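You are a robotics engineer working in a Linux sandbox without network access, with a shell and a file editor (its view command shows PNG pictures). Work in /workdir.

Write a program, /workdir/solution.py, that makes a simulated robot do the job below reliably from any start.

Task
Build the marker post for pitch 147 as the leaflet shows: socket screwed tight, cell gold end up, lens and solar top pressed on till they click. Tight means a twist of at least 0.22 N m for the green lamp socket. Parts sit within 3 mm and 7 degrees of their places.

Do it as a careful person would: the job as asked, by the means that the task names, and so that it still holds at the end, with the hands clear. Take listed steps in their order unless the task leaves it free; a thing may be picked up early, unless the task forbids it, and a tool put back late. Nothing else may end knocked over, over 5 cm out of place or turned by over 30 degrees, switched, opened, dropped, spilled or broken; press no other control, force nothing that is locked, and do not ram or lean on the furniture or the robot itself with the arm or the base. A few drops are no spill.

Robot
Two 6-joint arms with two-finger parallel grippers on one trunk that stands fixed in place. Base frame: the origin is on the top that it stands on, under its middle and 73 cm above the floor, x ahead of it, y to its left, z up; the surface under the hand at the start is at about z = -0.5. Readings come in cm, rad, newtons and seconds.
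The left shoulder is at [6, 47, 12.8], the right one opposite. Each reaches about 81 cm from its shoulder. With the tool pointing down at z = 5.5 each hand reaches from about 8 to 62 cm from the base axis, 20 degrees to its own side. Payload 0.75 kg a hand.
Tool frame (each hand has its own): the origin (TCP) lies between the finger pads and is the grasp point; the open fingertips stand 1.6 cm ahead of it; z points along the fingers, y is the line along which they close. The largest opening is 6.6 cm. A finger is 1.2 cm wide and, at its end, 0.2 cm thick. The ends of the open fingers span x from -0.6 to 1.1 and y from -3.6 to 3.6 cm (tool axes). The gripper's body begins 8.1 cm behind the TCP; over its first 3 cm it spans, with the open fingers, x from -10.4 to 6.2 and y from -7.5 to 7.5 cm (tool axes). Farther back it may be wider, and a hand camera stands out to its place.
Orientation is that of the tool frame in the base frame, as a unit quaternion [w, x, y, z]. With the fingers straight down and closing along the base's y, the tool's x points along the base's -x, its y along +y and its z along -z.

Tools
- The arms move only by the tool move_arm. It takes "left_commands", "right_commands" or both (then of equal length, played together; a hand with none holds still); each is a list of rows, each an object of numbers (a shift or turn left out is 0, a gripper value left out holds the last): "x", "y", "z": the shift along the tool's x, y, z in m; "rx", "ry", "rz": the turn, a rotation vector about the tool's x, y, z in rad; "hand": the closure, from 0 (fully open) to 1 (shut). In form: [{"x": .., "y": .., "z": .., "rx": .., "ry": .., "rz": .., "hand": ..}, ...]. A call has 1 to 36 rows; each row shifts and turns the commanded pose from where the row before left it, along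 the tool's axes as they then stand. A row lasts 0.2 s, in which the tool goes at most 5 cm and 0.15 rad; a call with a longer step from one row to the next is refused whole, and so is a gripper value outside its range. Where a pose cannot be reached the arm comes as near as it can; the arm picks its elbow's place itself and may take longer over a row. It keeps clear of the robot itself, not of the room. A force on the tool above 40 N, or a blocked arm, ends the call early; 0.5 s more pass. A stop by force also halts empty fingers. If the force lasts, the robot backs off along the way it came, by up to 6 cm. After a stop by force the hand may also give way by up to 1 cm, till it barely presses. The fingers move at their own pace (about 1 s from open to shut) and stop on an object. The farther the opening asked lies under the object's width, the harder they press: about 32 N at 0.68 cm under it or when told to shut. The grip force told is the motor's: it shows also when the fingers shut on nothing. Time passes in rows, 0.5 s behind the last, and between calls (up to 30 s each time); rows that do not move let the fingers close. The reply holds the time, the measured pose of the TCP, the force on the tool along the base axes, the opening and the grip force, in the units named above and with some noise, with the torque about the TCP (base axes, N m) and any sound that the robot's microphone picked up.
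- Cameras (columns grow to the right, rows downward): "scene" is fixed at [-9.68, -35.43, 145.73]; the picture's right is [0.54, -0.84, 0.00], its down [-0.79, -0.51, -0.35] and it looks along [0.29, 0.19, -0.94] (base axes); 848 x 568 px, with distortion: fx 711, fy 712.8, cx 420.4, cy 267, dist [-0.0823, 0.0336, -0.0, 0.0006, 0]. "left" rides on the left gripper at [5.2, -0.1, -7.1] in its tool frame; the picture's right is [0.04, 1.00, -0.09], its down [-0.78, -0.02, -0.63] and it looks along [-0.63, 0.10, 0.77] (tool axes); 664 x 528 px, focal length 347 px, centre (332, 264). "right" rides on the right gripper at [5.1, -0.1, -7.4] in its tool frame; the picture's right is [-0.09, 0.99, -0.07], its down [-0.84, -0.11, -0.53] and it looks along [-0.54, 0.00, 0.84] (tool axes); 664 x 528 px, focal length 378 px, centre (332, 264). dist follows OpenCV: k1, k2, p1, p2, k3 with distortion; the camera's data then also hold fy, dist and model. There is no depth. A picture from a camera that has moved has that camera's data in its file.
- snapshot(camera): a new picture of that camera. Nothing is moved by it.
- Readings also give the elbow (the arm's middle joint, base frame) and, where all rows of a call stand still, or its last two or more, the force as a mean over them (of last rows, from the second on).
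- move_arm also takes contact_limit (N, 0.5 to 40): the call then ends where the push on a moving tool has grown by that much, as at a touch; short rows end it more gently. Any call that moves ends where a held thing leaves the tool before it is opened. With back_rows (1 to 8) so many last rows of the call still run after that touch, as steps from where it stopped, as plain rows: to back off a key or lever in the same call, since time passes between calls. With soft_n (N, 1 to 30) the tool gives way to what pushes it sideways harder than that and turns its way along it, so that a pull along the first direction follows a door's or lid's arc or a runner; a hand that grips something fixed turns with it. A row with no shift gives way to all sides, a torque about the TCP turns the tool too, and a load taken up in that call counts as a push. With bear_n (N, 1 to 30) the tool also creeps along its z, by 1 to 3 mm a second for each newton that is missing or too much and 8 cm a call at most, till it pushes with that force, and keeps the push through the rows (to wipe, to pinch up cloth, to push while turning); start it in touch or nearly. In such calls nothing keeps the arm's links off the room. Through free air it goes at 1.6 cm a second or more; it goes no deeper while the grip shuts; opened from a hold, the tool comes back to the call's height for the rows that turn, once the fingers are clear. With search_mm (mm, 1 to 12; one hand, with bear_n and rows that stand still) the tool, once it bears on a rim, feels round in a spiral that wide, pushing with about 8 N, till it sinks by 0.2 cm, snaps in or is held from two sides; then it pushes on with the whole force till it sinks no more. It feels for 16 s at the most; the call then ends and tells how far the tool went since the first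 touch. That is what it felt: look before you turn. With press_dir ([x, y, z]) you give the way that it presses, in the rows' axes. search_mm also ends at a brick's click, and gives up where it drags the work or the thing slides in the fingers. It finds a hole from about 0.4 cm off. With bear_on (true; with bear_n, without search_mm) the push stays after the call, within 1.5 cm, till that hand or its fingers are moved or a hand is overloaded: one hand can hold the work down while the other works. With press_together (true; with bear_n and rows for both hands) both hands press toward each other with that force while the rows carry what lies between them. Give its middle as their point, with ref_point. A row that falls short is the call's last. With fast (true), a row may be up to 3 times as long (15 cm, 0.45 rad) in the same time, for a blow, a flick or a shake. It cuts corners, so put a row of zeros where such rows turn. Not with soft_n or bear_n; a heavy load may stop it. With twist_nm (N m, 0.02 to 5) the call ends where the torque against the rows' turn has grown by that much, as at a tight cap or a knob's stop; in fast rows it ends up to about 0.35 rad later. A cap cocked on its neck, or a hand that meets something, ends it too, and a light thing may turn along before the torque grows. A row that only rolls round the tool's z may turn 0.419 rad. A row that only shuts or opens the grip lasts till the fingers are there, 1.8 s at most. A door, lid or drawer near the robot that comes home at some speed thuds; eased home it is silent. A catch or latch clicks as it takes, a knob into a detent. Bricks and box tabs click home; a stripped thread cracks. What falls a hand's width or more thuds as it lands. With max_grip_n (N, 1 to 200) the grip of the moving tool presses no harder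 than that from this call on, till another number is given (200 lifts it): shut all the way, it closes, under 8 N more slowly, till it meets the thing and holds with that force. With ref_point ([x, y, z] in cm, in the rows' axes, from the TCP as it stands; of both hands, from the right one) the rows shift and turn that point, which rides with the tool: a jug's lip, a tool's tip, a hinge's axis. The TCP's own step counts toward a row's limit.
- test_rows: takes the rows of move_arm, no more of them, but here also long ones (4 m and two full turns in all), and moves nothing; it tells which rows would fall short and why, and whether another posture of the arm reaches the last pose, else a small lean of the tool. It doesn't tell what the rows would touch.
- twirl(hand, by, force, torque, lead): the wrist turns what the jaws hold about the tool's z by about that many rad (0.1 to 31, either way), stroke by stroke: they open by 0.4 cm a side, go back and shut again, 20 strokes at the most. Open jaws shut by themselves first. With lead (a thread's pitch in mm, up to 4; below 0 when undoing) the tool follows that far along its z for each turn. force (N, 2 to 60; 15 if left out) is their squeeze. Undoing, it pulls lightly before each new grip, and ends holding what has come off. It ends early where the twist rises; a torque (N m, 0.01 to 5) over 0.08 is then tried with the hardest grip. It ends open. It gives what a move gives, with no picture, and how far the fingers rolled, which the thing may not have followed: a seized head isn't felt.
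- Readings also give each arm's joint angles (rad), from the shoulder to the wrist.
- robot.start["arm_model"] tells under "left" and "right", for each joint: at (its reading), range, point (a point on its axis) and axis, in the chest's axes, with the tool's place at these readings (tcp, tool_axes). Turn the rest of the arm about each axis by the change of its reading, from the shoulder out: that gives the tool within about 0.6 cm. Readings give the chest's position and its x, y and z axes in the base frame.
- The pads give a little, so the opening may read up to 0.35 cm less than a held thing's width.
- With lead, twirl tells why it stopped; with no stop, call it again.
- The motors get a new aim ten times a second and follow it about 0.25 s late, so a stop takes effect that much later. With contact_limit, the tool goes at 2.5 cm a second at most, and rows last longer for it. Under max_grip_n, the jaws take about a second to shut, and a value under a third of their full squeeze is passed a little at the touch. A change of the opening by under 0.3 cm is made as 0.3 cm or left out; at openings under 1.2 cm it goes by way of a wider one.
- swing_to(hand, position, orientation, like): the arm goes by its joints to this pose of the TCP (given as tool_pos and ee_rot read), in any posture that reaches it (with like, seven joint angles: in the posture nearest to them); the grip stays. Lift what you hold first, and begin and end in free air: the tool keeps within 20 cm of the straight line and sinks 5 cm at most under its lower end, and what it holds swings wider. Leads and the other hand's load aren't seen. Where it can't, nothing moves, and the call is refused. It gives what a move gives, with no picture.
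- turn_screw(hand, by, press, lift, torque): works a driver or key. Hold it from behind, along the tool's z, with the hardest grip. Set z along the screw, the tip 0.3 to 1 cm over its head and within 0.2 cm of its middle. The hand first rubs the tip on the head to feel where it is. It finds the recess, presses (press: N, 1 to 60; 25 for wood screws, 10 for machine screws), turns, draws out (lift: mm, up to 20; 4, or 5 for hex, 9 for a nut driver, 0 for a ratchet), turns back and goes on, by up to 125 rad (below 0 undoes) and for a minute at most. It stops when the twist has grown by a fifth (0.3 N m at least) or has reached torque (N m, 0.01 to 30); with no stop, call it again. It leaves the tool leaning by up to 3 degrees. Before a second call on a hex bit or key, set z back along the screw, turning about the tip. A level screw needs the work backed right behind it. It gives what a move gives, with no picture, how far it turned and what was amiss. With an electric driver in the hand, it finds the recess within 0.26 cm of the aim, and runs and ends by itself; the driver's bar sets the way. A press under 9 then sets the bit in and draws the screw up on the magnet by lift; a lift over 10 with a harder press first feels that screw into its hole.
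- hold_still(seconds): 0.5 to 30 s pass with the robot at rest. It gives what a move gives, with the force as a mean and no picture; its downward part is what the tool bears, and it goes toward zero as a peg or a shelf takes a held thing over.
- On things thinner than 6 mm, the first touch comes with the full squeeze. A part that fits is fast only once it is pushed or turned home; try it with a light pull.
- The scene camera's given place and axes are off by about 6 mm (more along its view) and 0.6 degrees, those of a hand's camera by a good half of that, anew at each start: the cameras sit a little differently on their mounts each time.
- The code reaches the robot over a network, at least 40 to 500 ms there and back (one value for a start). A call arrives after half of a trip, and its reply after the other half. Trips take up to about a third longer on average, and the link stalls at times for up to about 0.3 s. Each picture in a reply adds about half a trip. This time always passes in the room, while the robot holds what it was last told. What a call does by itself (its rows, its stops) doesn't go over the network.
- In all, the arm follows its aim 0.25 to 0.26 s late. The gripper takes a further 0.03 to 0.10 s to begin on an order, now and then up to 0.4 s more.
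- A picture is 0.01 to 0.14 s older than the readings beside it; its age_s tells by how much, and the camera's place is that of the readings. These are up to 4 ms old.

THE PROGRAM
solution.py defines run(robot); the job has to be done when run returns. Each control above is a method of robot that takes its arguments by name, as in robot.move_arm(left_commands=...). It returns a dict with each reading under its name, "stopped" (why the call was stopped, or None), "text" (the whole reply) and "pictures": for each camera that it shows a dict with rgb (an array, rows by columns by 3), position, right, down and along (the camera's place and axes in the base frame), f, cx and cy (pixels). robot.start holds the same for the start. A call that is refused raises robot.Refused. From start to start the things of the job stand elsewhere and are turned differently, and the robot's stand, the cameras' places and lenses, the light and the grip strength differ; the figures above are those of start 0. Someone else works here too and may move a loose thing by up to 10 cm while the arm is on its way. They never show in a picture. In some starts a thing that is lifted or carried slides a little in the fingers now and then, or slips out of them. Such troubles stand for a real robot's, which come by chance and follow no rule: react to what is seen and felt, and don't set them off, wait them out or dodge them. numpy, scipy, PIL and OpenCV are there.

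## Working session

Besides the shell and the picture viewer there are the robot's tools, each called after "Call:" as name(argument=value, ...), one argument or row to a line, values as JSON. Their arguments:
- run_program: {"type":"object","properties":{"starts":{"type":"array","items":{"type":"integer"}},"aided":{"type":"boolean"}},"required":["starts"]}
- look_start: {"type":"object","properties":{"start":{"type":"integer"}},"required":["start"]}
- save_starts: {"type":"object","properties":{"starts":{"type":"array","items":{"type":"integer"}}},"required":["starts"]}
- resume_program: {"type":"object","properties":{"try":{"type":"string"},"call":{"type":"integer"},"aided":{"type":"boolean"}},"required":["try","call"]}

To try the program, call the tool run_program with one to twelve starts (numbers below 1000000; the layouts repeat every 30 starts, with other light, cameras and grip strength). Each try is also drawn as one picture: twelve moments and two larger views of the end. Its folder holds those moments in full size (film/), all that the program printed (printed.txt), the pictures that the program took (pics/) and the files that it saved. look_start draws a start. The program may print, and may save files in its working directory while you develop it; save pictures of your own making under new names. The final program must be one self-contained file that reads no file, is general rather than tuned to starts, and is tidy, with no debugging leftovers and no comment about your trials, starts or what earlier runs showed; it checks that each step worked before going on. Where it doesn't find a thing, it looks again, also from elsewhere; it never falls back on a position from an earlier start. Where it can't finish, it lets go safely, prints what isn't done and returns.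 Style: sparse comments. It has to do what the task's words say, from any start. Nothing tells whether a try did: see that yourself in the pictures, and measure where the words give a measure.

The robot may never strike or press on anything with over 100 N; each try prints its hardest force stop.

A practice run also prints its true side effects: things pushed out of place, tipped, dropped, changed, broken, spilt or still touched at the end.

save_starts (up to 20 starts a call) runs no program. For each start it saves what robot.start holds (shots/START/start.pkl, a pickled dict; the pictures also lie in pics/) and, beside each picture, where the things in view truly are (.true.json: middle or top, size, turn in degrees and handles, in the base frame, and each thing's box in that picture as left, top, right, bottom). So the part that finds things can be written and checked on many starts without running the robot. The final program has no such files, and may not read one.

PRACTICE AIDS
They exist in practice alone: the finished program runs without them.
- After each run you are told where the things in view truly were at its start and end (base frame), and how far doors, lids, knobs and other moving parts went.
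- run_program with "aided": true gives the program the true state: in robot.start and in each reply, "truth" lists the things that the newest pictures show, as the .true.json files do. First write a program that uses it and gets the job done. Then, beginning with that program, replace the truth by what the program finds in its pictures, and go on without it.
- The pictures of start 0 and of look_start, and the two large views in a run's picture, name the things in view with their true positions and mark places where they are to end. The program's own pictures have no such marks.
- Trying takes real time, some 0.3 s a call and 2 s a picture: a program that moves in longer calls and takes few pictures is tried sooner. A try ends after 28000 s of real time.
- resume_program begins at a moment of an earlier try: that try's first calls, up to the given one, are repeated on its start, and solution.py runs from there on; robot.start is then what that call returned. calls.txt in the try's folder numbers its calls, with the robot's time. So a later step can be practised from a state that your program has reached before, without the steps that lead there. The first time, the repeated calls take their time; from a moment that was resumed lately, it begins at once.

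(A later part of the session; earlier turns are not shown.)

```bash
cd /workdir && cat src/c_vision.py src/d_plan.py
```

```text
# ---------------------------------------------------------------- edges in pictures

FINGER_EDGES = np.array([[(1.643, 1.996, -2.5), (.83, .16, 1.59)], [(.83, 0, 1.59), (-.156, 0, 1.6)],
                         [(-.156, 0, 1.6), (-2.014, .513, -3.5)]])
FINGER_HULLS = (np.array([(.83, .16, 1.6), (.83, 0, 1.6), (-.16, 0, 1.6), (-2.6, .66, -5), (1.9, 2.55, -3.7),
                          (1.9, .5, -3.7), (-2.6, 2.5, -5)]),
                np.array([(x, y, z) for x, z in ((1.9, -2.8), (2.9, -3.8), (3.2, -4.7), (2.9, -5.7), (-2.7, -5),
                                                 (-2, -8)) for y in (.55, 2.65)]))


def camera_frame(picture):
    axes = np.stack([picture["right"], picture["down"], picture["along"]], 1)
    return frame(Rotation.from_matrix(axes).as_matrix(), picture["position"])


def both_fingers(points, width):
    return [(points + [0, width / 2, 0]) * [1, side, 1] for side in (1, -1)]


@lru_cache(None)
def loop(square, n):
    """Points round a unit square or circle, with their outward normals and their tangents."""
    if square:
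        normal = np.repeat([[1., 0, 0], [0, 1, 0], [-1, 0, 0], [0, -1, 0]], n, 0)
        tangent = np.cross(UP, normal)
        return normal + tangent * np.tile(np.linspace(-.85, .85, n), 4)[:, None], normal, tangent
    angle = (np.arange(4 * n) + .5) * np.pi / 2 / n
    normal = np.c_[np.cos(angle), np.sin(angle), 0 * angle]
    return normal, normal, np.cross(UP, normal)


def crossing(square, r, points, rays):
    """Where rays enter and leave an endless upright prism."""
    p, v = points[:, :2], rays[:, :2]
    if square:
        a, b = (-r - p) / v, (r - p) / v
        return np.minimum(a, b).max(1), np.maximum(a, b).min(1)
    a, b = (v * v).sum(1), (p * v).sum(1)
    d = b * b - a * ((p * p).sum(1) - r * r)
    root = np.sign(d) * np.sqrt(abs(d))
    return (-b - root) / a, (-b + root) / a


def hidden(shape, points, eye, grow=-.02):
    rays = eye - points
    rays[abs(rays) < 1e-6] = 1e-6
    covered = np.zeros(len(points), bool)
    for s in shape:
        if s.z1 > s.z0:
            g = grow - .45 * s.bevel * (grow < 0)
            a, b = (s.z0 - g - points[:, Z]) / rays[:, Z], (s.z1 + g - points[:, Z]) / rays[:, Z]
            enter, leave = crossing(s.square, s.r + g, points, rays)
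            enter = np.maximum(np.maximum(enter, np.minimum(a, b)), 0)
            leave = np.minimum(np.minimum(leave, np.maximum(a, b)), 1)
            hit = leave > enter
            if s.hole:
                hole_enter, hole_leave = crossing(s.square, s.hole - grow, points, rays)
                hit &= (hole_enter > enter) | (hole_leave < leave)
            covered |= hit
    return covered


def outline(shape, eye, clear=False):
    """Points, tangents and weights of the edges of a shape that can be seen from the eye."""
    found = []

    def edge(corner, tangent, face_a, face_b, bevel):
        ray = eye - corner
        sees_a, sees_b = (ray * face_a).sum(1) > 0, (ray * face_b).sum(1) > 0
        across, out = unit(np.cross(tangent, ray)), unit(face_a + face_b)
        graze = np.where((sees_a != sees_b)[:, None], across * np.sign((across * out).sum(1))[:, None], out)
        found.append((corner + bevel * (graze - face_a - face_b), tangent,
                      np.where(sees_a != sees_b, 1, (.5 if bevel else 1) * (sees_a & sees_b))))

    for s in shape:
        ring, normal, tangent = loop(s.square, int(np.clip(4.5 * s.r, 6, 18)))
        edge(ring * s.r + UP * s.z1, tangent, normal, UP, s.bevel)
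        if s.z1 - s.z0 < .3:
            continue
        edge(ring * s.r + UP * s.z0, tangent, normal, -UP, s.bevel)
        if s.hole:
            ring, normal, tangent = loop(s.square, int(np.clip(4.5 * s.hole, 7, 18)))
            edge(ring * s.hole + UP * s.z1, tangent, -normal, UP, 0)
            edge(ring * s.hole + UP * s.z0, tangent, -normal, -UP, 0)
        n = int(np.clip(2 * (s.z1 - s.z0), 3, 20))
        levels = (s.z0 + (s.z1 - s.z0) * (np.arange(n) + .5) / n)[:, None] * UP
        if s.square:
            _, a, b = loop(True, n)
            edge(s.r * (a + b) + np.tile(levels, (4, 1)), UP + 0 * a, a, b, s.bevel)
        elif norm(eye[:2]) > s.r:
            for side in (-1, 1):
                angle = np.arctan2(eye[Y], eye[X]) + side * np.arccos(s.r / norm(eye[:2]))
                found.append((levels + [s.r * np.cos(angle), s.r * np.sin(angle), 0], UP + 0 * levels, np.ones(n)))
    points, tangents, weights = map(np.concatenate, zip(*found))
    weights = np.maximum(weights * ~hidden(shape, points, eye), .5 * clear)
    keep = (weights > 0) & (abs((unit(eye - points) * tangents).sum(1)) < .97)
    return points[keep], tangents[keep], weights[keep]


def sample(image, uv):
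    uv = np.asarray(uv, np.float32)
    flat = uv.reshape(-1, 2)
    grid = np.resize(flat, (len(flat) // 1024 + 1, min(len(flat) + 1, 1024), 2))
    values = cv2.remap(image, grid, None, cv2.INTER_LINEAR)
    return values.reshape(-1, *image.shape[2:])[:len(flat)].reshape(uv.shape[:-1] + image.shape[2:])


@lru_cache(12)
def slopes(view):
    image = cv2.GaussianBlur(view.rgb.astype(np.float32), (0, 0), .7)
    gain = 1 / (8 * (25 + cv2.GaussianBlur(image.mean(2), (0, 0), 5)))[..., None]
    return [(cv2.Sobel(image, -1, *order) * gain * 5000).astype(np.int16) for order in ((1, 0), (0, 1))]


class View:
    """A picture from a hand's camera."""

    def __init__(self, arm, picture):
        self.arm, self.rgb, self.f = arm, picture["rgb"], picture["f"]
        self.centre = np.array([picture["cx"], picture["cy"]]) - .5
        self.q, self.width = arm.q, arm.width
        self.mask_fingers()

    def mask_fingers(self):
        free = np.zeros(self.rgb.shape[:2], np.uint8)
        free[1:-1, 1:-1] = 1
        for hull in FINGER_HULLS:
            for points in both_fingers(hull, self.width):
                uv = self.pixels(apply(inv(self.arm.mount), points))
                cv2.fillConvexPoly(free, cv2.convexHull(uv.round().astype(np.int32)), 0)
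        self.free = cv2.erode(free, np.ones((9, 9)))

    @property
    def tool(self):
        return self.arm.links(self.q)[2]

    @property
    def pose(self):
        return self.tool @ self.arm.mount

    def pixels(self, seen):
        return seen[..., :2] / np.maximum(seen[..., 2:], .1) * self.f + self.centre

    def rays(self, uv):
        return unit(np.c_[(uv - self.centre) / self.f, np.ones(len(uv))])

    def project(self, points):
        return self.pixels(apply(inv(self.pose), points))

    def rank(self, point):
        """Low for a view that shows the point from near by."""
        seen = apply(inv(self.pose), point)
        return norm(seen) + 100 * (sample(self.free, self.pixels(seen)) == 0)

    def strength(self, uv, normals):
        """Contrast across edges with the given normals; uv has a row of places for each normal."""
        gx, gy = (sample(g, uv) / np.float32(5000) for g in slopes(self))
        nx, ny = normals.T.astype(np.float32)[..., None, None]
        across = ((gx * nx + gy * ny) ** 2).sum(2)
        return np.sqrt(across) * (across / ((gx * gx + gy * gy).sum(2) + 1e-6)) ** 2 * sample(self.free, uv)

    def seek(self, uv, normals, reach):
        """Offset to the likeliest edge along each normal, and the trust in it."""
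        offsets = np.arange(-np.ceil(reach) - 1, np.ceil(reach) + 1.5)
        g = self.strength(uv[:, None] + offsets[:, None] * normals[:, None], normals)
        a, b, c = g[:, :-2], g[:, 1:-1], g[:, 2:]
        peak = (b > a) & (b >= c) & (b > .008)
        best = np.arange(len(g)), (peak * b / (b + .12) * np.exp(-(offsets[1:-1] / reach) ** 2)).argmax(1)
        a, b, c = a[best], b[best], c[best]
        fraction = np.clip(.5 * (a - c) / np.minimum(a - 2 * b + c, -1e-9), -1, 1)
        return offsets[best[1] + 1] + fraction, peak[best] * b / (b + .03)

    def edges(self, thing, pose, others=()):
        """The thing's visible edge points (in its own frame), their pixels, pixel normals and weights."""
        camera = self.pose
        relative = inv(camera) @ pose
        points, tangents, weights = outline(thing.shape, inv(relative)[:3, 3], thing.kind == "lens")
        seen = apply(relative, points)
        uv = self.pixels(seen)
        keep = (seen[:, Z] > 2) & (sample(self.free, uv) > 0)
        ray = unit(pose[:3, 3] - camera[:3, 3])
        for other in others:
            near = other.kind == "foot" or thing.kind == "foot" or norm(np.cross(other.middle - camera[:3, 3], ray)) < 10
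            if near and other is not thing and other.kind != "lens":
                back = inv(other.pose)
                keep &= ~hidden(other.shape, apply(back @ pose, points), apply(back, camera[:3, 3]),
                                -.02 if other.fitted and thing.fitted else .1)
        return points[keep], uv[keep], pixel_normals(seen, tangents @ relative[:3, :3].T)[keep], weights[keep]

    def gradient(self, relative, points, normals):
        """Change of the pixels along their normals with a twist of the points' frame."""
        seen = apply(relative, points)
        g = np.c_[normals, -(normals * seen[:, :2]).sum(1) / seen[:, Z]] * self.f / seen[:, 2:] @ relative[:3, :3]
        return np.c_[g, np.cross(points, g)]


def pixel_normals(seen, tangents):
    t = unit(tangents[:, :2] * seen[:, 2:] - seen[:, :2] * tangents[:, 2:])
    return np.c_[-t[:, Y], t[:, X]]


def robust_step(gradient, offsets, weights, width, stiffness, pull):
    """Least squares that discounts outliers, with a prior that pulls the step toward pull."""
    step = np.zeros(gradient.shape[1])
    for _ in range(5):
        trust = weights / (1 + ((offsets - gradient @ step) / width) ** 2) ** 2
        step = np.linalg.solve(gradient.T @ (gradient * trust[:, None]) + stiffness,
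                               gradient.T @ (trust * offsets) + stiffness @ pull)
    return step, trust


def fit(things, views, others, doubt, pivot=None, reaches=(12, 8, 5, 3, 2, 2)):
    """The motion that best lays the things' edges on those in the views, and the share of the edges that then match.

    doubt tells how far the things may have shifted along and turned about the axes of the pivot frame."""
    pivot = shift(*things[0].middle) if pivot is None else pivot
    change, share = EYE, 0.
    for reach in reaches:
        found = []
        for view, thing in itertools.product(views, things):
            local = inv(pivot) @ thing.pose
            points, uv, normals, weights = view.edges(thing, pivot @ change @ local, others)
            if len(points):
                offsets, trust = view.seek(uv, normals, reach)
                found.append((view.gradient(inv(view.pose) @ pivot @ change, apply(local, points), normals),
                              offsets, trust * weights, weights))
        if sum(len(f[1]) for f in found) < 15:
            return EYE, 0.
        gradient, offsets, trust, weights = map(np.concatenate, zip(*found))
        step, trust = robust_step(gradient, offsets, trust, .3 * reach + .4, np.diag(np.power(doubt, -2.)),
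                                  -untwist(change))
        change, share = change @ twist(step), trust.sum() / weights.sum()
    return pivot @ change @ inv(pivot), share


def find_mount(arm, views):
    """Sets the camera's true place on the hand from the open fingers, which stay sharp in the mean of many views."""
    rgb = np.exp(sum(np.log(view.rgb + np.float32(8)) for view in views) / len(views))
    mean = View(arm, dict(rgb=rgb, f=views[0].f, cx=views[0].centre[X] + .5, cy=views[0].centre[Y] + .5))
    mean.free[5:-5, 5:-5] = 1
    ends = np.concatenate(both_fingers(FINGER_EDGES, OPEN))
    points = np.concatenate([np.linspace(a, b, 18)[2:-2] for a, b in ends])
    tangents = np.repeat(unit(ends[:, 1] - ends[:, 0]), 14, 0)
    change = EYE
    for reach in (40, 30, 20, 12, 6, 3, 2):
        relative = inv(arm.told_mount) @ change
        seen = apply(relative, points)
        normals = pixel_normals(seen, tangents @ relative[:3, :3].T)
        offsets, trust = mean.seek(mean.pixels(seen), normals, reach)
        step, _ = robust_step(mean.gradient(relative, points, normals), offsets, trust ** 2, reach / 2,
                              np.diag([1.] * 3 + [3e4] * 3), -untwist(change))
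        change = change @ twist(step)
    arm.mount = inv(change) @ arm.told_mount
    for view in views:
        view.mask_fingers()


# ---------------------------------------------------------------- moving clear of things

PARK = np.array([0, -.75, 1.75, 0, 1.85])
MAST = [Box(shift(z=3), (0, 0, 5), 5.8), Box(shift(-8, 0, 33) @ spin(Y, -.31), (0, 0, 28), 3),
        Box(shift(-14, 0, 62), (6, 6, 9), 3)]


class Space:
    """What one arm has to keep clear of."""

    def __init__(self, bench, arm, skip=(), other_parked=True):
        self.arm = arm
        self.boxes = MAST + bench.fixtures + [box for thing in bench.things if thing not in skip
                                              and thing is not arm.load for box in thing.boxes()]
        self.bases = []
        for other in bench.arms:
            x, y, _ = other.shoulder[:3, 3]
            self.bases += [Box(shift(x - 6, y), (16.3, 10.7, .5), 0), Box(shift(x - .3, y), (2.6, 1.5, 9.3), 9),
                           Box(shift(x, y, 12), (0, 0, 4), 6)]
            if other is not arm:
                q = np.r_[PARK, other.q[5]] if other_parked else other.q
                centres, radii = other.balls(q, np.array([(-2, 0, -10, 10), (0, 0, -2, 5.5)]))
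                self.boxes += [Box(shift(*c), (0, 0, r), r) for c, r in zip(centres, radii)]

    def clearance(self, q, hand, landing=False):
        """The smallest gap round the arm in each posture; when landing, the fingertips may meet the table."""
        centres, radii = self.arm.balls(q, hand)
        heights = centres[..., Z].copy()
        heights[..., -len(hand):] += 9 * landing * (hand[:, Z] > -2)
        gap = np.minimum(distance(self.boxes, centres), heights) - radii
        links, own = centres[..., :len(radii) - len(hand) - 2, :], centres[..., -len(hand):, :]
        to_links = norm(own[..., None, :] - links[..., None, :, :], axis=-1).min(-1) - 3
        return np.minimum(gap.min(-1), (np.minimum(distance(self.bases, own), to_links) - hand[:, 3]).min(-1))

    def ease(self, ways, hand):
        """For each way of tool poses: above 0 if the arm can go it, and 1 if with room to spare."""
        q = self.arm.solve(ways)
        ease = np.minimum(4 * leeway(q).min(1) - .2, 1) - 2 * (abs(np.diff(q, axis=1)) > 1).any((1, 2))
        able = ease > -.1
        if able.any():
            ease[able] = np.minimum(ease[able], 1.2 * self.clearance(q[able], hand, True).min(1) + .2)
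        for barred in self.arm.barred:
            ease -= np.exp(-span(q, barred).min(1) / 15)
        return np.where(able, ease, -9)

    def route(self, goal, hand, margin):
        """Corners of a free way in joint space, found by growing a tree from each end."""
        ends = np.array([self.arm.q, goal])
        tight = self.clearance(ends, hand) - .3

        def advance(a, b):
            """The last free posture on the way from a to b."""
            q = np.linspace(a, b, int(span(a, b) / 2) + 2)
            need = np.minimum((tight + .15 * span(q[:, None], ends)).min(1), margin)
            free = (self.clearance(q, hand) >= need) & (leeway(q) > min(leeway(ends).min() - .01, .05))
            return b if free.all() else q[max(free.argmin() - 2, 0)]

        trees = [[[ends[0]]], [[ends[1]]]]
        for attempt in range(1200):
            spread = min(attempt * .02, .8) * np.array([.5, .7, .7, 1, 1, 1])
            via = ends[0] + rng.uniform() * (ends[1] - ends[0]) + rng.normal(0, spread)
            joined = 0
            for tree in trees:
                branch = tree[span(np.array([way[-1] for way in tree]), via).argmin()]
                reached = advance(branch[-1], via)
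                joined += reached is via
                if reached is via or span(reached, branch[-1]) > 4:
                    tree.append(branch + [reached])
            if joined == 2:
                way, i = trees[0][-1] + trees[1][-1][-2::-1], 0
                while i < len(way) - 2:
                    j = next(j for j in range(len(way) - 1, i, -1) if j == i + 1 or advance(way[i], way[j]) is way[j])
                    del way[i + 1:j]
                    i += 1
                return way
        raise Trouble(f"no free way for the {self.arm.side} arm")


def span(a, b):
    """Roughly how far the hand moves between two postures."""
    return norm((a - b) * [50, 50, 45, 25, 25, 20], axis=-1)


def load_balls(thing, hold):
    r = min(thing.radius, thing.height / 2) * 1.2
    ring = loop(thing.square, 3)[0] * max(thing.radius - .7 * r, 0)
    points = np.vstack([ring + UP * z for z in (.8 * r, thing.height - .8 * r)])
    return np.c_[apply(hold, points), np.full(len(points), r)]


def travel(bench, arm, goal, margin=3.):
    """Takes the arm to a posture through free air."""
    hand = arm.hand_balls(arm.width)
    if arm.load:
        hand = np.vstack([hand, load_balls(arm.load, arm.hold)])
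    for attempt in range(3):
        way = Space(bench, arm, other_parked=False).route(goal, hand, margin + 2 * attempt)
        path = []
        for a, b in zip(way, way[1:]):
            eased = (1 - np.cos(np.linspace(0, np.pi, int(span(a, b) / 1.9) + 3)[1:])) / 2
            path.extend(a + (b - a) * eased[:, None])
        try:
            return arm.follow(path, learn=.4)
        except Trouble:
            if arm.reply["stopped"]:
                raise
    raise Trouble(f"the {arm.side} arm cannot get there")


def viewpoints(bench, arm, target, away, slope, bearing=(-180, 180)):
    """Free postures from which the camera sees the target; away, slope and bearing are ranges for the line of sight."""
    n = 1500
    cameras = (shift(*target) @ spin(Z, rng.uniform(*bearing, n) * DEG) @ spin(Y, (90 + rng.uniform(*slope, n)) * DEG)
               @ spin(Z, rng.uniform(-np.pi, np.pi, n)))
    cameras[:, :3, 3] -= cameras[:, :3, Z] * rng.uniform(*away, (n, 1))
    q = arm.solve(cameras @ spin(X, -.22) @ inv(arm.mount))
    q = q[(leeway(q) > .12) & (abs(q[:, 0]) < 2.3) & (abs(q[:, 3]) < 1.7)]
    return q[Space(bench, arm).clearance(q, arm.hand_balls(OPEN)) > 3]


def park(bench, arm):
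    if span(arm.q, np.r_[PARK, arm.q[5]]) > 3:
        travel(bench, arm, np.r_[PARK, arm.q[5]])
```

```bash
cd /workdir && cat src/e_calib.py src/f_find.py
```

```text
# ---------------------------------------------------------------- calibration

ERROR_DOUBT = np.r_[.7, .7, 1.2, [.012] * 3, .01, .02, .02, [.04] * 3, [.02] * 3, [.004] * 3]
Matches = namedtuple("Matches", "views rays")


def match_views(views):
    """Features that two views share: the two views' numbers and the two rays in their cameras' frames."""
    sift, features = cv2.SIFT_create(1500, contrastThreshold=.008, enable_precise_upscale=True), []
    for view in views:
        grey = (16 * np.sqrt(view.rgb.mean(2))).astype(np.uint8)
        points, marks = sift.detectAndCompute(grey, cv2.erode(view.free, np.ones((9, 9))))
        if len(points) > 1:
            features.append((views.index(view), view.rays(cv2.KeyPoint_convert(points)), unit(np.sqrt(marks))))
    pairs, rays = [], []
    for (i, rays_i, marks_i), (j, rays_j, marks_j) in itertools.combinations(features, 2):
        likeness = marks_i @ marks_j.T
        a, b = np.arange(len(likeness)), likeness.argmax(1)
        best, mutual = likeness[a, b], likeness.max(0)[b]
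        likeness[a, b] = 0
        keep = (best >= mutual) & (1 - best < .6 * (1 - likeness.max(1)))
        pairs.append(np.tile([i, j], (keep.sum(), 1)))
        rays.append(np.stack([rays_i[keep], rays_j[b[keep]]], 1))
    return Matches(np.concatenate(pairs), np.concatenate(rays))


def sight_lines(views, matches):
    poses = np.array([view.pose for view in views])[matches.views]
    return poses[..., :3, 3], np.einsum("...ij,...j", poses[..., :3, :3], matches.rays)


def table_misfit(views, matches):
    """By how many pixels the two sight lines of each match miss each other on the table."""
    eyes, rays = sight_lines(views, matches)
    reach = eyes[..., Z] / np.maximum(-rays[..., Z], .15)
    spots = eyes + rays * reach[..., None]
    return (spots[:, 0] - spots[:, 1])[:, :2] * 500 / norm(reach ** 2 / eyes[..., Z], axis=1, keepdims=True)


def calibrate(arms, views, matches):
    """Sets the arms' errors and camera mounts so that all views agree on the table's pattern, with the table at z = 0."""
    def misfit(errors):
        for arm, mount, own in zip(arms, mounts, errors.reshape(len(arms), -1)):
            arm.errors, arm.mount = own[:12], twist(own[12:]) @ mount
        return table_misfit(views, matches)

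    mounts, errors = [arm.mount for arm in arms], np.zeros(len(arms) * len(ERROR_DOUBT))
    stiffness = np.diag(np.tile(ERROR_DOUBT, len(arms)) ** -2)
    for width in np.geomspace(30, 1, 24).tolist() + [1] * 4:
        near = norm(misfit(errors), axis=1) < 4 * width + 6
        matches = Matches(matches.views[near], matches.rays[near])
        miss = misfit(errors)
        gradient = np.stack([(misfit(errors + d) - miss).ravel() / 1e-4 for d in 1e-4 * np.eye(len(errors))], 1)
        trust = np.repeat((1 + (miss * miss).sum(1) / width ** 2) ** -2 / (2 * width) ** 2, 2)
        errors = errors - np.linalg.solve(gradient.T @ (gradient * trust[:, None]) + stiffness,
                                          gradient.T @ (trust * miss.ravel()) + stiffness @ errors)
    return (norm(misfit(errors), axis=1) < 1.5).sum()


# ---------------------------------------------------------------- finding things

class Chart:
    """The views laid over each other on a plane and on layers parallel to it."""

    def __init__(self, views, plane, half, cell=.15):
        self.views, self.cell = views, cell
        self.corner = plane @ shift(-half[X], -half[Y])
        self.size = int(2 * half[X] / cell), int(2 * half[Y] / cell)
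        self.layers = {}

    def warps(self, height=0.):
        """Each view's picture on the layer, with a weight that falls with the distance."""
        columns, rows = (np.arange(n, dtype=np.float32) * self.cell for n in self.size)
        for view in self.views:
            relative = inv(view.pose) @ self.corner @ shift(z=height)
            x, y, z = inv(relative)[:3, 3].tolist()
            lens = [[view.f, 0, view.centre[X]], [0, view.f, view.centre[Y]], [0, 0, 1]]
            to_view = lens @ relative[:3, [X, Y, 3]] * [self.cell, self.cell, 1]
            rgb, free = (cv2.warpPerspective(image, to_view, self.size, flags=cv2.WARP_INVERSE_MAP | cv2.INTER_LINEAR)
                         for image in (view.rgb, view.free))
            ahead = np.add.outer(rows * relative[Z, Y], columns * relative[Z, X]) > 2 - relative[Z, 3]
            away = np.add.outer((rows - y) ** 2, (columns - x) ** 2) + z * z
            if (free * ahead).any():
                yield rgb, free * ahead * max(z, 0) / np.sqrt(away) / (1 + (away / 45 ** 2) ** 2)

    def mosaic(self):
        total = np.full(self.size[::-1] + (4,), 1e-9)
        for rgb, weight in self.warps():
            total += np.dstack([rgb, weight > 0]) * weight[..., None] ** 2
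        return (total[..., :3] / total[..., 3:]).astype(np.float32)

    def layer(self, height):
        """The mean direction of edges on the layer, as a vector of twice their angle."""
        if height not in self.layers:
            total = np.zeros((3,) + self.size[::-1], np.float32)
            for rgb, weight in self.warps(height):
                image = cv2.GaussianBlur(cv2.LUT(rgb, np.log(np.arange(30, 286, dtype=np.float32))), (3, 3), .6)
                gx, gy = cv2.Sobel(image, -1, 1, 0, scale=1 / 8), cv2.Sobel(image, -1, 0, 1, scale=1 / 8)
                xx, xy, yy = (cv2.transform(g, np.ones((1, 3))) for g in (gx * gx, gx * gy, gy * gy))
                gain = weight / (xx + yy + .06 ** 2)
                total += [(xx - yy) * gain, 2 * xy * gain, weight]
            self.layers[height] = (total[:2] / (total[2] + .15)).astype(np.float16)
        return self.layers[height].astype(np.float32)

    def likeness(self, model):
        """How well the model, seen from above, matches at each place."""
        points, tangents, _ = outline(model.shape, apply(inv(model.pose), 300 * UP))
        points, tangents = apply(model.pose, points), tangents @ model.pose[:3, :3].T
        use = (abs(tangents[:, Z]) < .6) & (points[:, Z] < 8)
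        points, angle = points[use], 2 * np.arctan2(tangents[use, X], -tangents[use, Y])
        heights = np.round(points[:, Z] * 4) / 4
        r = int(abs(points[:, :2]).max() / self.cell) + 2
        across, down = (np.maximum(1 - abs(points[:, axis, None] / self.cell - np.arange(-r, r + 1)), 0)
                        for axis in (X, Y))
        return sum(cv2.filter2D(edges, -1, (down.T * part * (heights == height)) @ across / len(points))
                   for height in set(heights) for edges, part in zip(self.layer(height), (np.cos(angle), np.sin(angle))))

    def search(self, models, count):
        """The best matches of any of the models, which stand at the origin, as (likeness, thing)."""
        best, which = np.zeros(self.size[::-1], np.float32), np.zeros(self.size[::-1], int)
        for i, model in enumerate(models):
            likeness = self.likeness(model)
            which[likeness > best] = i
            best = np.maximum(best, likeness)
        found = []
        for _ in range(count):
            row, column = divmod(int(best.argmax()), self.size[X])
            model = models[which[row, column]]
            pose = self.corner @ shift(column * self.cell, row * self.cell) @ model.pose
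            found.append((best[row, column], Thing(model.kind, pose, model.scale)))
            cv2.circle(best, (column, row), int(2.5 / self.cell), -1, -1)
        return found


def likeliest_foot(views, scales):
    feet = [Thing("foot", spin(Z, yaw * DEG), scale) for yaw in range(0, 90, 4) for scale in scales]
    return Chart(views, *WORK_AREA, .5).search(feet, 1)[0][1]


def fit_foot(foot, views):
    """Fits the foot's place and its scale, which all parts share."""
    for reach in (8, 5, 3, 2, 2):
        change, share = fit([foot], views, [], [.5, .5, .002, 1e-4, 1e-4, .05], reaches=(reach, reach))
        foot.pose, found = change @ foot.pose, []
        for view in views:
            points, uv, normals, _ = view.edges(foot, foot.pose)
            if len(points):
                growth = (view.gradient(inv(view.pose) @ foot.pose, points, normals)[:, :3] * points).sum(1)
                found.append((growth[:, None], *view.seek(uv, normals, reach)))
        if found:
            step, _ = robust_step(*map(np.concatenate, zip(*found)), .3 * reach + .4, np.eye(1) * 1e3, np.zeros(1))
            foot.scale *= 1 + step[0]
    return share


def colours_at(thing, points, normals, views):
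    """The colours that the views show at points of a thing's surface."""
    seen = [np.zeros((0, 3))]
    for view in views:
        rays = apply(inv(thing.pose), view.pose[:3, 3]) - points
        uv = view.project(apply(thing.pose, points))
        clear = ((unit(rays) * normals).sum(1) > .4) & (norm(rays, axis=1) < 75) & (sample(view.free, uv) > 0)
        seen.append(sample(view.rgb, uv)[clear])
    seen = np.vstack(seen)
    return seen if len(seen) > 5 else np.full((1, 3), np.nan)


def colour_of(thing, views):
    """The median colours of a thing's upper face and of its side."""
    s = thing.shape[0]
    ring, normal, _ = loop(s.square, 6)
    upper = thing.pose[Z, Z] > -.5
    face = ring * (s.r + s.hole) / 2 + UP * upper * thing.height, UP * (1 if upper else -1)
    side = np.vstack([ring * s.r + UP * (s.z0 + k * (s.z1 - s.z0)) for k in (.3, .7)]), np.tile(normal, (2, 1))
    return [np.median(colours_at(thing, *spots, views), 0) for spots in (face, side)]


GLYPHS = {"green": [(.1, -1), (.1, 1.05), (-.4, .65)], "blue": [(.35, -1), (.35, 1.05), (-.7, -.5), (.75, -.5)],
          "red": [(-.7, 1), (.7, 1), (-.25, -1.05)], "tent": [(-1.25, -1.05), (0, 1.1), (1.25, -1.05), (-1.25, -1.05)]}


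def reversed_part(part, length):
    """The part with the ends of its lowest piece of that length changed over."""
    return Thing(part.kind, part.pose @ shift(z=length) @ spin(X, np.pi), part.scale)


def orient(part, views):
    """Tells a block's ends apart by its glyph, and the cell's by its cap. True if the part's pose had to change."""
    if part.kind in GLYPHS:
        strokes = GLYPHS[part.kind]
        u, v = np.vstack([np.linspace(a, b, 10) for a, b in zip(strokes, strokes[1:])] * 4).T * part.scale
        _, normals, right = loop(True, len(u) // 4)
        points = normals * part.radius + right * u[:, None] + UP * (part.height / 2 + v[:, None])
        tint = np.full(3, -1 if part.kind == "tent" else 1)
    elif part.kind == "cell":
        normals = loop(False, 6)[0]
        points, tint = normals * part.radius + UP * .9 * part.height, [0, 1, -1]
    else:
        return False
    best = max(part, reversed_part(part, part.height),
               key=lambda way: np.log(colours_at(way, points, normals, views) + 10).mean(0) @ tint)
    if part.kind == "cell" and part.tipped == 1:
        best = max(best, reversed_part(best, part.shape[0].z1),
                   key=lambda way: fit([way], views, [], [.1] * 3 + [.02] * 3, reaches=(4, 3, 2))[1])
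    log("  orient", part.kind, best is not part)
    part.pose = best.pose
    return best is not part


def raised_points(views, matches):
    """The matched features that stand well above the table."""
    eyes, rays = sight_lines(views, matches)
    across = np.cross(rays[:, 0], rays[:, 1])
    reach = np.einsum("nki,ni->nk", np.cross(np.diff(eyes, axis=1), rays[:, ::-1]), across)
    reach /= (across * across).sum(1, keepdims=True) + 1e-9
    points = eyes + rays * reach[..., None]
    good = (norm(points[:, 0] - points[:, 1], axis=1) < .25) & (norm(across, axis=1) > .15) & (reach.min(1) > 8)
    return points[good & (abs(points[:, 0, Z] - 20) < 15) & (reach.max(1) < 100)].mean(1)


def leaflet_plane(points):
    """The slanted plane with the most features: x to the reader's right, y up the page. None if there is none."""
    best = points[:0]
    for a, b, c in points[rng.integers(len(points), size=(400, 3))] if len(points) else ():
        normal = unit(np.cross(b - a, c - a))
        on = points[(abs((points - a) @ normal) < .4) & (norm(points - a, axis=1) < 45)]
        if .3 < abs(normal[Z]) < .8 and len(on) > len(best):
            best = on
    if len(best) < 60:
        return None
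    normal = np.linalg.eigh(np.cov(best.T))[1][:, 0]
    normal *= np.sign(normal[Z])
    right = unit(np.cross(UP, normal))
    return frame(np.c_[right, np.cross(normal, right), normal], best.mean(0))


def find_page(plane, views):
    """The white sheet on the plane: its box and its picture, upright and with the paper at 1."""
    chart = Chart(views, plane, (45, 30), .1)
    image = chart.mosaic()
    image /= np.percentile(image[240:360, 350:550], 70, axis=(0, 1))
    paper = cv2.morphologyEx((image.min(2) > .8).astype(np.uint8), cv2.MORPH_CLOSE, np.ones((9, 9)))
    paper[:max(int(-chart.corner[Z, 3] / plane[Z, Y] / chart.cell), 0)] = 0
    stats = cv2.connectedComponentsWithStats(cv2.morphologyEx(paper, cv2.MORPH_OPEN, np.ones((5, 5))))[2][1:]
    x, y, w, h, _ = max(stats, key=lambda s: s[cv2.CC_STAT_AREA], default=(0, 0, 1, 1, 0))
    pose = chart.corner @ shift((x + w / 2) * chart.cell, (y + h / 2) * chart.cell)
    return Box(pose, np.array([w, h, 0]) * chart.cell / 2, 0), image[y:y + h, x:x + w][::-1]


def read_order(page):
    """The number blocks' colours in steps 4, 5 and 6, which end the page's first row of six. None if unclear."""
    rows, columns, _ = page.shape
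    order = []
    for step in (3, 4, 5):
        panel = page[int(.1 * rows):int(.28 * rows), columns * step // 6:columns * (step + 1) // 6].reshape(-1, 3)
        if len(panel):
            panel = panel / np.percentile(panel + 1e-6, 75, axis=0)
            excess = np.maximum(panel - np.median(panel, 1, keepdims=True) - .04, 0).mean(0)
            if excess.max() > 4 * np.median(excess) + .002:
                order.append(("red", "green", "blue")[excess.argmax()])
    return order if len(set(order)) == 3 else None
```

```bash
cd /workdir && cat src/g_bench.py
```

```text
# ---------------------------------------------------------------- knowing where everything is

KINDS = ["plinth", "band", "band", "green", "blue", "red", "tent", "cover", "socket", "cell", "ring", "lens", "top"]
COLOURS = {"plinth": (53, 50, 50), "band": (233, 201, 61), "green": (76, 151, 79), "blue": (67, 108, 173),
           "red": (197, 68, 60), "tent": (230, 225, 222), "cover": (147, 145, 141), "socket": (67, 88, 72),
           "cell": (218, 174, 101), "ring": (235, 230, 221), "lens": (155, 143, 124), "top": (53, 59, 100)}
FLANK_COLOURS = COLOURS | {"cell": (125, 80, 150), "top": (53, 50, 50)}
SWEEP = [(28, 58), (45, 55), (55, 42), (35, 42), (45, 28), (25, 28), (3, 26), (15, 14), (5, 10), (33, 12), (55, 14),
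         (50, 0), (35, -3), (20, -3), (20, -18), (42, -18)]
WORK_AREA = shift(30, 0), (46, 76)
UNSEEN = ([Box(spin(Z, angle) @ shift(x=105), (50, 200, 200), 0) for angle in (-.35, .35)]
          + [Box(shift(x=45), (35, 25, 25), 0), Box(shift(x=65), (30, 100, 28), 0)])


def resting(kind, scale, turn):
    """A part that is turned so and rests on the table at the origin."""
    part = Thing(kind, turn, scale)
    part.pose = shift(*UP * (part.radius if part.tipped == 1 else part.height / 2) - part.middle) @ turn
    return part


def models(kind, scale, tipped):
    yaws = range(0, 360, 9) if tipped == 1 else range(0, 90, 6) if SHAPES[kind][0].square else [0]
    return [resting(kind, scale, spin(Z, yaw * DEG) @ spin(Y, tipped * 90 * DEG)) for yaw in yaws]


def nearest(views, part):
    return sorted(views, key=lambda view: view.rank(part.middle))[:10]


def colour_match(part, views, tipped):
    """From 0 to 1, by the side of a part that is tipped once and else by the face that is up."""
    colour = colour_of(part, views)[tipped % 2]
    off = np.log(colour + 30) - np.log(np.add((FLANK_COLOURS if tipped else COLOURS)[part.kind], 30))
    return np.nan_to_num(np.exp(-9 * off.var() - .4 * off.mean() ** 2))


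class Bench:
    """The arms and all that is known of what stands round them."""

    def __init__(self, robot):
        self.arms = [Arm(robot, side) for side in ("left", "right")]
        self.things, self.fixtures = [], UNSEEN
        self.foot = self.order = self.last_seen = None
        self.places = []
        self.post_moved = False

    @property
    def post(self):
        return [thing for thing in self.things if thing.fitted]

    def top_of(self, things):
        return max(apply(inv(self.foot.pose) @ thing.pose, UP * thing.height)[Z] for thing in things)

    def take_turn(self, arm):
        for other in self.arms:
            if other is not arm:
                park(self, other)

    def look_at(self, target, count, away, slope, bearing=(-180, 180), arms=None):
        """Up to so many views of the target from places far apart, by the arm that has the most choice."""
        arm, postures = max(((arm, viewpoints(self, arm, target, away, slope, bearing)) for arm in arms or self.arms),
                            key=lambda choice: len(choice[1]))
        self.take_turn(arm)
        eyes, views = (arm.links(postures)[2] @ arm.mount)[:, :3, 3], []
        apart = np.full(len(eyes), 1e3)
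        for _ in range(min(count, len(eyes))):
            i = apart.argmax()
            apart = np.minimum(apart, norm(eyes - eyes[i], axis=1))
            with suppress(Trouble):
                travel(self, arm, postures[i])
                views.append(arm.look())
        return views

    def sweep(self, away):
        return [view for arm in self.arms for x, y in SWEEP
                for view in self.look_at((x, y * arm.outward, 0), 1, away, (40, 90), arms=[arm])]

    def survey(self):
        for arm in self.arms:
            raised = arm.q - np.outer(np.linspace(0, .3, 10), np.eye(6)[1])
            with suppress(Trouble):
                arm.follow(raised[leeway(raised) >= min(leeway(arm.q), .05)])
        views = []
        for _ in range(3):
            views += self.sweep((36, 58))
            for arm in self.arms:
                find_mount(arm, [view for view in views if view.arm is arm])
            matches = match_views(views)
            if calibrate(self.arms, views, matches) > 800 and self.find_foot(views):
                plane = leaflet_plane(raised_points(views, matches))
                if plane is not None and self.read_leaflet(plane, views):
                    break
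        else:
            raise Trouble("the leaflet could not be read" if self.foot else "the foot was not found")
        missing = self.spot(KINDS, [Chart(views, *WORK_AREA)], [0])
        if missing:
            self.spot(missing, [Chart(views + self.sweep((25, 40)), *WORK_AREA)], range(3))
        self.places = np.array([thing.middle[:2] for thing in self.things])

    def find_foot(self, views):
        foot = likeliest_foot(views, np.arange(.88, 1.13, .04))
        near = sorted(views, key=lambda view: norm(view.pose[:3, 3] - foot.middle))[:20]
        if fit_foot(foot, near) < .3:
            return False
        self.foot, self.things, foot.fitted = foot, [foot], True
        return True

    def find_post_again(self):
        views = self.look_at(self.foot.pose[:3, 3], 6, (48, 60), (45, 80))
        before = self.foot.pose
        move(self.post, likeliest_foot(views, [self.foot.scale]).pose @ inv(before))
        change, share = fit(self.post, views, self.things, [.5, .5, .002, 1e-4, 1e-4, .05])
        log("  post again", self.foot.middle, share)
        self.post_moved = share < .2
        move(self.post, before @ inv(self.foot.pose) if self.post_moved else change)
        if self.post_moved:
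            raise Trouble("the post is not to be seen")

    def read_leaflet(self, plane, views):
        sheet, page = find_page(plane, views)
        facing = yaw_of(plane) / DEG + 90
        close = self.look_at(apply(sheet.pose, sheet.half * [.4, .5, 0]), 2, (25, 45), (20, 55), (facing - 35, facing + 35))
        sheet, page = find_page(plane, views + close)
        self.order = read_order(page)
        if self.order:
            ridge = apply(sheet.pose, sheet.half * [0, 1, 0])
            stand = shift(*ridge[:2]) @ spin(Z, yaw_of(plane))
            self.fixtures = [Box(sheet.pose @ shift(z=-1), sheet.half + [.3, .3, 1.3], 0),
                             Box(stand @ shift(y=2), (sheet.half[X], 2.5, ridge[Z]), 0),
                             Box(stand @ shift(y=62), (200, 50, 200), 0)]
        return self.order

    def refit(self, part, views, reaches=(18, 12, 8, 5, 3, 2, 2)):
        yaw = .08 if part.square or part.tipped == 1 else 1e-4
        change, share = fit([part], views, self.things, [.4, .4, .02, 1e-4, 1e-4, yaw], reaches=reaches)
        move([part], change)
        return share / (.7 if part.kind == "lens" else 1)

    def spot(self, kinds, charts, tips):
        """Adds the loose parts of these kinds that the charts show, and returns the kinds that they do not."""
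        kinds, found, views = list(kinds), [], charts[0].views
        for chart, kind, tipped in itertools.product(charts, dict.fromkeys(kinds), tips):
            if tipped == 2 and kind not in ("socket", "cell", "top"):
                continue
            for likeness, part in chart.search(models(kind, self.foot.scale, tipped), 8):
                near = nearest(views, part)
                match = colour_match(part, near, tipped)
                if likeness > .15 and match > .5 and self.vacant(part):
                    found.append((match * self.refit(part, near, (4, 3, 2, 2)), part))
        for score, part in sorted(found, key=lambda entry: -entry[0]):
            log("  spot", part.kind, part.tipped, part.middle, round(score, 2)) if part.kind in kinds and self.vacant(part) else 0
            if score > .25 and part.kind in kinds and self.vacant(part):
                orient(part, nearest(views, part))
                kinds.remove(part.kind)
                self.things.append(part)
        return kinds

    def seek(self, kind, views, middle, half):
        """Adds a part of that kind if it lies in any way on that piece of the table or on the foot's plate."""
        plate = self.foot.pose @ shift(z=self.foot.shape[0].z1)
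        self.spot([kind], [Chart(views, middle, half), Chart(views, plate, (12, 12))], range(3))

    def vacant(self, part):
        return distance(MAST + [box for thing in self.things for box in thing.boxes()], part.middle) > .4

    def forget(self, part):
        self.things.remove(part)
        self.last_seen, part.fitted = part.middle, False


def move(things, change):
    for thing in things:
        thing.pose = change @ thing.pose
```

```bash
cd /workdir && cat src/h_handle.py
```

```text
# ---------------------------------------------------------------- picking up and setting down

GRIP_HEIGHTS = {"socket": 1.3, "cell": 3.4, "ring": .9, "lens": 3.4, "top": 1.2}
SEATS = {"socket": 22.1, "cell": 23.12, "ring": 24.5, "lens": 23.75, "top": 28.38}
ENTRIES = {"socket": 22.8, "cell": 24.5, "ring": 27.95, "lens": 24.5, "top": 28.82}


def grasp_pose(part, heading, tilt):
    """The tool's pose for holding a part where it is; heading counts from the part's side."""
    pivot = frame(EYE[:3, :3], part.middle)
    if part.tipped == 1:
        pivot = pivot @ spin(Z, np.arctan2(part.pose[Y, Z], part.pose[X, Z]))
    else:
        pivot = pivot @ spin(Z, yaw_of(part.pose))
    along = GRIP_HEIGHTS.get(part.kind, SHAPES[part.kind][-1].z1 / 2) * part.scale
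    if not part.tipped or part.kind in ("socket", "top"):
        pivot[:3, 3] = apply(part.pose, UP * along)
    if part.tipped != 1:
        tips = .3 * np.cos(tilt) + .5 * abs(np.sin(tilt))
        pivot[Z, 3] = max(pivot[Z, 3], part.middle[Z] - part.height / 2 + tips + .18)
    behind = .2 * part.square * (tilt > 0)
    return pivot @ spin(Z, heading) @ shift(x=-behind) @ attitude(0, tilt) @ shift(*-PINCH)


def headings(part):
    count = 2 if part.tipped == 1 else 4 if part.square else 24
    return np.arange(count) * 2 * np.pi / count


def opening(part):
    return min(2 * part.radius + 1.2, OPEN)


def tilt_of(hold):
    """The tool's tilt when the held part is upright."""
    return np.arctan2(hold[X, Z], -hold[Z, Z])


def quarter_turns(hold):
    """How far from upright a part that is held so has to be set down."""
    tilt = tilt_of(hold) / DEG
    return np.sign(tilt) * np.ceil((abs(tilt) - 60) / 90)


def forward(tool):
    return unit(tool[..., :3, Z] * [1, 1, 0])


def nudged(tool, ahead=0., up=0.):
    tool = tool.copy()
    tool[..., :3, 3] += ahead * forward(tool) + up * UP
    return tool


def hovering(tool, up):
    """The tool raised, and drawn back as far as its camera needs to keep the place in sight."""
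    return nudged(tool, .8 * up * np.minimum(tool[..., Z, :1], 0), up)


def levels(bench, part):
    """Heights on the post of the part's underside: where it rests, where it meets its guide, where it is clear."""
    plate, bar, _ = bench.foot.shape
    if part.square:
        below = sum(other.height for other in bench.post if other.square and other not in (bench.foot, part))
        return plate.z1 + below, bar.z1, bench.foot.height
    return SEATS[part.kind] * part.scale, ENTRIES[part.kind] * part.scale, bench.top_of(bench.post)


def best_turn(bench, arm, part, hold):
    """The ease of putting a part that is held so on the post, and the turn about the post that gives it."""
    seat, _, clear = levels(bench, part)
    turns = np.arange(0, 360, 90 if part.square else 15) * DEG
    seated = bench.foot.pose @ shift(z=seat) @ spin(Z, turns) @ inv(hold)
    way = [nudged(seated, -6, 3)] + [nudged(seated, up=up) for up in np.linspace(0, clear - seat + 3.3, 6)]
    if part.square:
        way.append(nudged(seated, 4.2, clear - seat + 2.3))
    ease = Space(bench, arm, [part]).ease(np.stack(way, 1), arm.hand_balls(opening(part), False))
    stretch = arm.solve(way[-1])[:, 1]
    best = (ease - .2 * stretch).argmax()
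    return ease[best], turns[best]


def grasps(bench, part, tilts, skip):
    """For each arm and tilt, the easiest grasp as (ease, arm, tool pose)."""
    for arm, tilt in itertools.product(bench.arms, tilts):
        tools = np.array([grasp_pose(part, heading, tilt * DEG) for heading in headings(part)])
        ways = np.stack([hovering(tools, up) for up in (7, 4.5, 2, 0)] + [nudged(tools, up=7)], 1)
        ease = Space(bench, arm, [skip]).ease(ways, arm.hand_balls(opening(part)))
        best = (ease - .1 * arm.solve(tools)[:, 1]).argmax()
        yield ease[best], arm, tools[best]


def onward_grasp(bench, part, skip):
    """The easiest grasp that takes the part to the post or, if it is tipped, nearer to upright."""
    tilts = (42, -42, 34, -34) if part.tipped else (42, 45, 39, 32, 22) if part.square else (-40, -45, -32)
    options = [(-9, None, None)]
    for ease, arm, tool in grasps(bench, part, tilts, skip):
        hold = inv(tool) @ part.pose
        if ease > 0 and not part.tipped:
            ease = min(ease, best_turn(bench, arm, part, hold)[0])
            options.append((ease - abs(ease * (tilt_of(hold) - tilts[0] * DEG)), arm, tool))
        elif abs(quarter_turns(hold)) < part.tipped:
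            options.append((ease, arm, tool))
    return max(options, key=lambda option: option[0])


def study(arm, view):
    """Finds from a view how the load sits in the fingers, where it may have slid or swung."""
    part, pivot = arm.load, view.tool @ shift(*PINCH)
    if abs(arm.width - 2 * part.radius) > .6:
        raise Trouble(f"the {part.kind} is not in the fingers")
    end_on = not part.square and abs(view.pose[:3, Z] @ (view.tool @ arm.hold)[:3, Z]) > .85
    stiff = .02 if part.square else .003
    doubt = [.3, .05, .3, stiff, .004 if end_on else .1, stiff]
    fits = []
    for spread in (1, 2.2):
        for x, z, swing in itertools.product((0, -spread, spread), repeat=3):
            seed = twist([.4 * x, 0, .4 * z, 0, 0 if end_on else .18 * swing, 0])
            part.pose = pivot @ seed @ inv(pivot) @ view.tool @ arm.hold
            change, share = fit([part], [view], [], doubt, pivot, (14, 10, 7, 5, 3, 2, 2))
            moved = untwist(inv(pivot) @ change @ pivot @ seed)
            fits.append((share - .07 * np.sqrt(norm(moved * [3, 10, 3, 20, 8, 20])), share, change @ part.pose, moved))
        _, share, part.pose, moved = max(fits, key=lambda entry: entry[0])
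        if share > .3:
            break
    log("  study", arm.robot.n, moved * [10, 10, 10, 57, 57, 57], round(share, 2), round(fits[0][1], 2), arm.width)
    arm.hold = inv(view.tool) @ part.pose
    log(view, [part])


def pick(bench, arm, part, tool):
    grasp = inv(part.pose) @ tool
    bench.take_turn(arm)
    travel(bench, arm, arm.solve(hovering(tool, 7)))
    for height in (3, 1.5):
        view = arm.look()
        before = part.middle  # log
        share = bench.refit(part, [view])
        log("  look", arm.robot.n, (part.middle - before) * 10, round(share, 2))
        log(view, [part])
        if share < .22:
            bench.forget(part)
            raise Trouble(f"the {part.kind} is no longer where it was")
        if part.kind == "cell" and part.tipped != 1 and orient(part, [view]):
            raise Trouble("the cell stands on its other end")
        arm.line(hovering(part.pose @ grasp, height))
    tool = part.pose @ grasp
    arm.grip(opening(part))
    arm.settle(hovering(tool, 1.5), (.15, .15, .5))
    arm.line(hovering(tool, .4))
    if arm.tool[Z, 3] - tool[Z, 3] < 1:
        arm.settle(tool, (.1, .1, .08))
        arm.grip(2 * part.radius + .4)
        arm.grip(0)
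        arm.rest()
    log("  grip", arm.robot.n, arm.width, round(2 * part.radius, 2), (apply(arm.tool, PINCH) - apply(tool, PINCH)) * 10)
    if abs(arm.width - 2 * part.radius + .1) > .35:
        bench.forget(part)
        raise Trouble(f"the fingers missed the {part.kind}")
    arm.load, arm.hold = part, inv(arm.tool) @ part.pose
    arm.hold[Y, 3] -= apply(arm.hold, UP * part.height / 2)[Y]
    arm.line(nudged(tool, up=7))
    study(arm, arm.look())


def release(arm):
    part, arm.load = arm.load, None
    arm.grip(opening(part))
    arm.rest()


def landing(bench, arm):
    """Where and how to set the load down so that it is most easily taken onward."""
    part, best = arm.load, (-9, None, None)
    tip = spin(Y, -quarter_turns(arm.hold) * 90 * DEG)
    tilt = np.clip(tilt_of(arm.hold) - quarter_turns(arm.hold) * 90 * DEG, -46 * DEG, 46 * DEG)
    upright = attitude(0, tilt_of(arm.hold)) @ arm.hold
    rest = resting(part.kind, part.scale, inv(tip) @ spin(Z, yaw_of(upright)))
    held = Thing(part.kind, attitude(0, tilt) @ arm.hold, part.scale)
    lean = norm(untwist(inv(rest.pose) @ held.pose)[3:])
    tool = shift(*rest.middle - held.middle + UP * part.radius * np.sin(lean)) @ attitude(0, tilt)
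    space, hand = Space(bench, arm), arm.hand_balls(opening(part))
    for attempt in range(2000):
        spot = rng.dirichlet(np.full(len(bench.places), .1)) @ bench.places
        if distance(space.boxes + space.bases, np.r_[spot, 1]) < part.radius + max(4.5 - attempt / 100, 2):
            continue
        places = shift(*spot) @ spin(Z, rng.uniform(-np.pi, np.pi, 12))
        ease = space.ease(np.stack([nudged(places @ tool, up=up) for up in (0, 2, 4.5, 7)], 1), hand)
        for i in np.argsort(-ease)[:2]:
            if ease[i] > max(best[0], .1):
                after = Thing(part.kind, places[i] @ rest.pose, part.scale)
                prospect = min(ease[i], max(onward_grasp(bench, after, part)[0], ease[i] - 2))
                best = max(best, (prospect, places[i] @ tool, after.pose), key=lambda option: option[0])
        if best[0] > .8 - attempt / 200:
            break
    log("  landing", attempt, best[0], best[2] is not None and best[2][:3, 3])
    if best[1] is None:
        raise Trouble(f"no place to set the {part.kind} down")
    return best[1:]


def set_down(bench, arm):
    part = arm.load
    tool, pose = landing(bench, arm)
    middle = apply(tool @ arm.hold, UP * part.height / 2)
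    travel(bench, arm, arm.solve(nudged(tool, up=7)))
    study(arm, arm.look())
    tool[:3, 3] += middle - apply(tool @ arm.hold, UP * part.height / 2)
    arm.line(nudged(tool, up=.8))
    arm.settle(nudged(tool, up=.05), (.3, .3, .1), .03, 4)
    part.pose, part.relays = pose, part.relays + 1
    release(arm)
    arm.line(nudged(tool, up=7), .5)
    arm.grip(OPEN)
```

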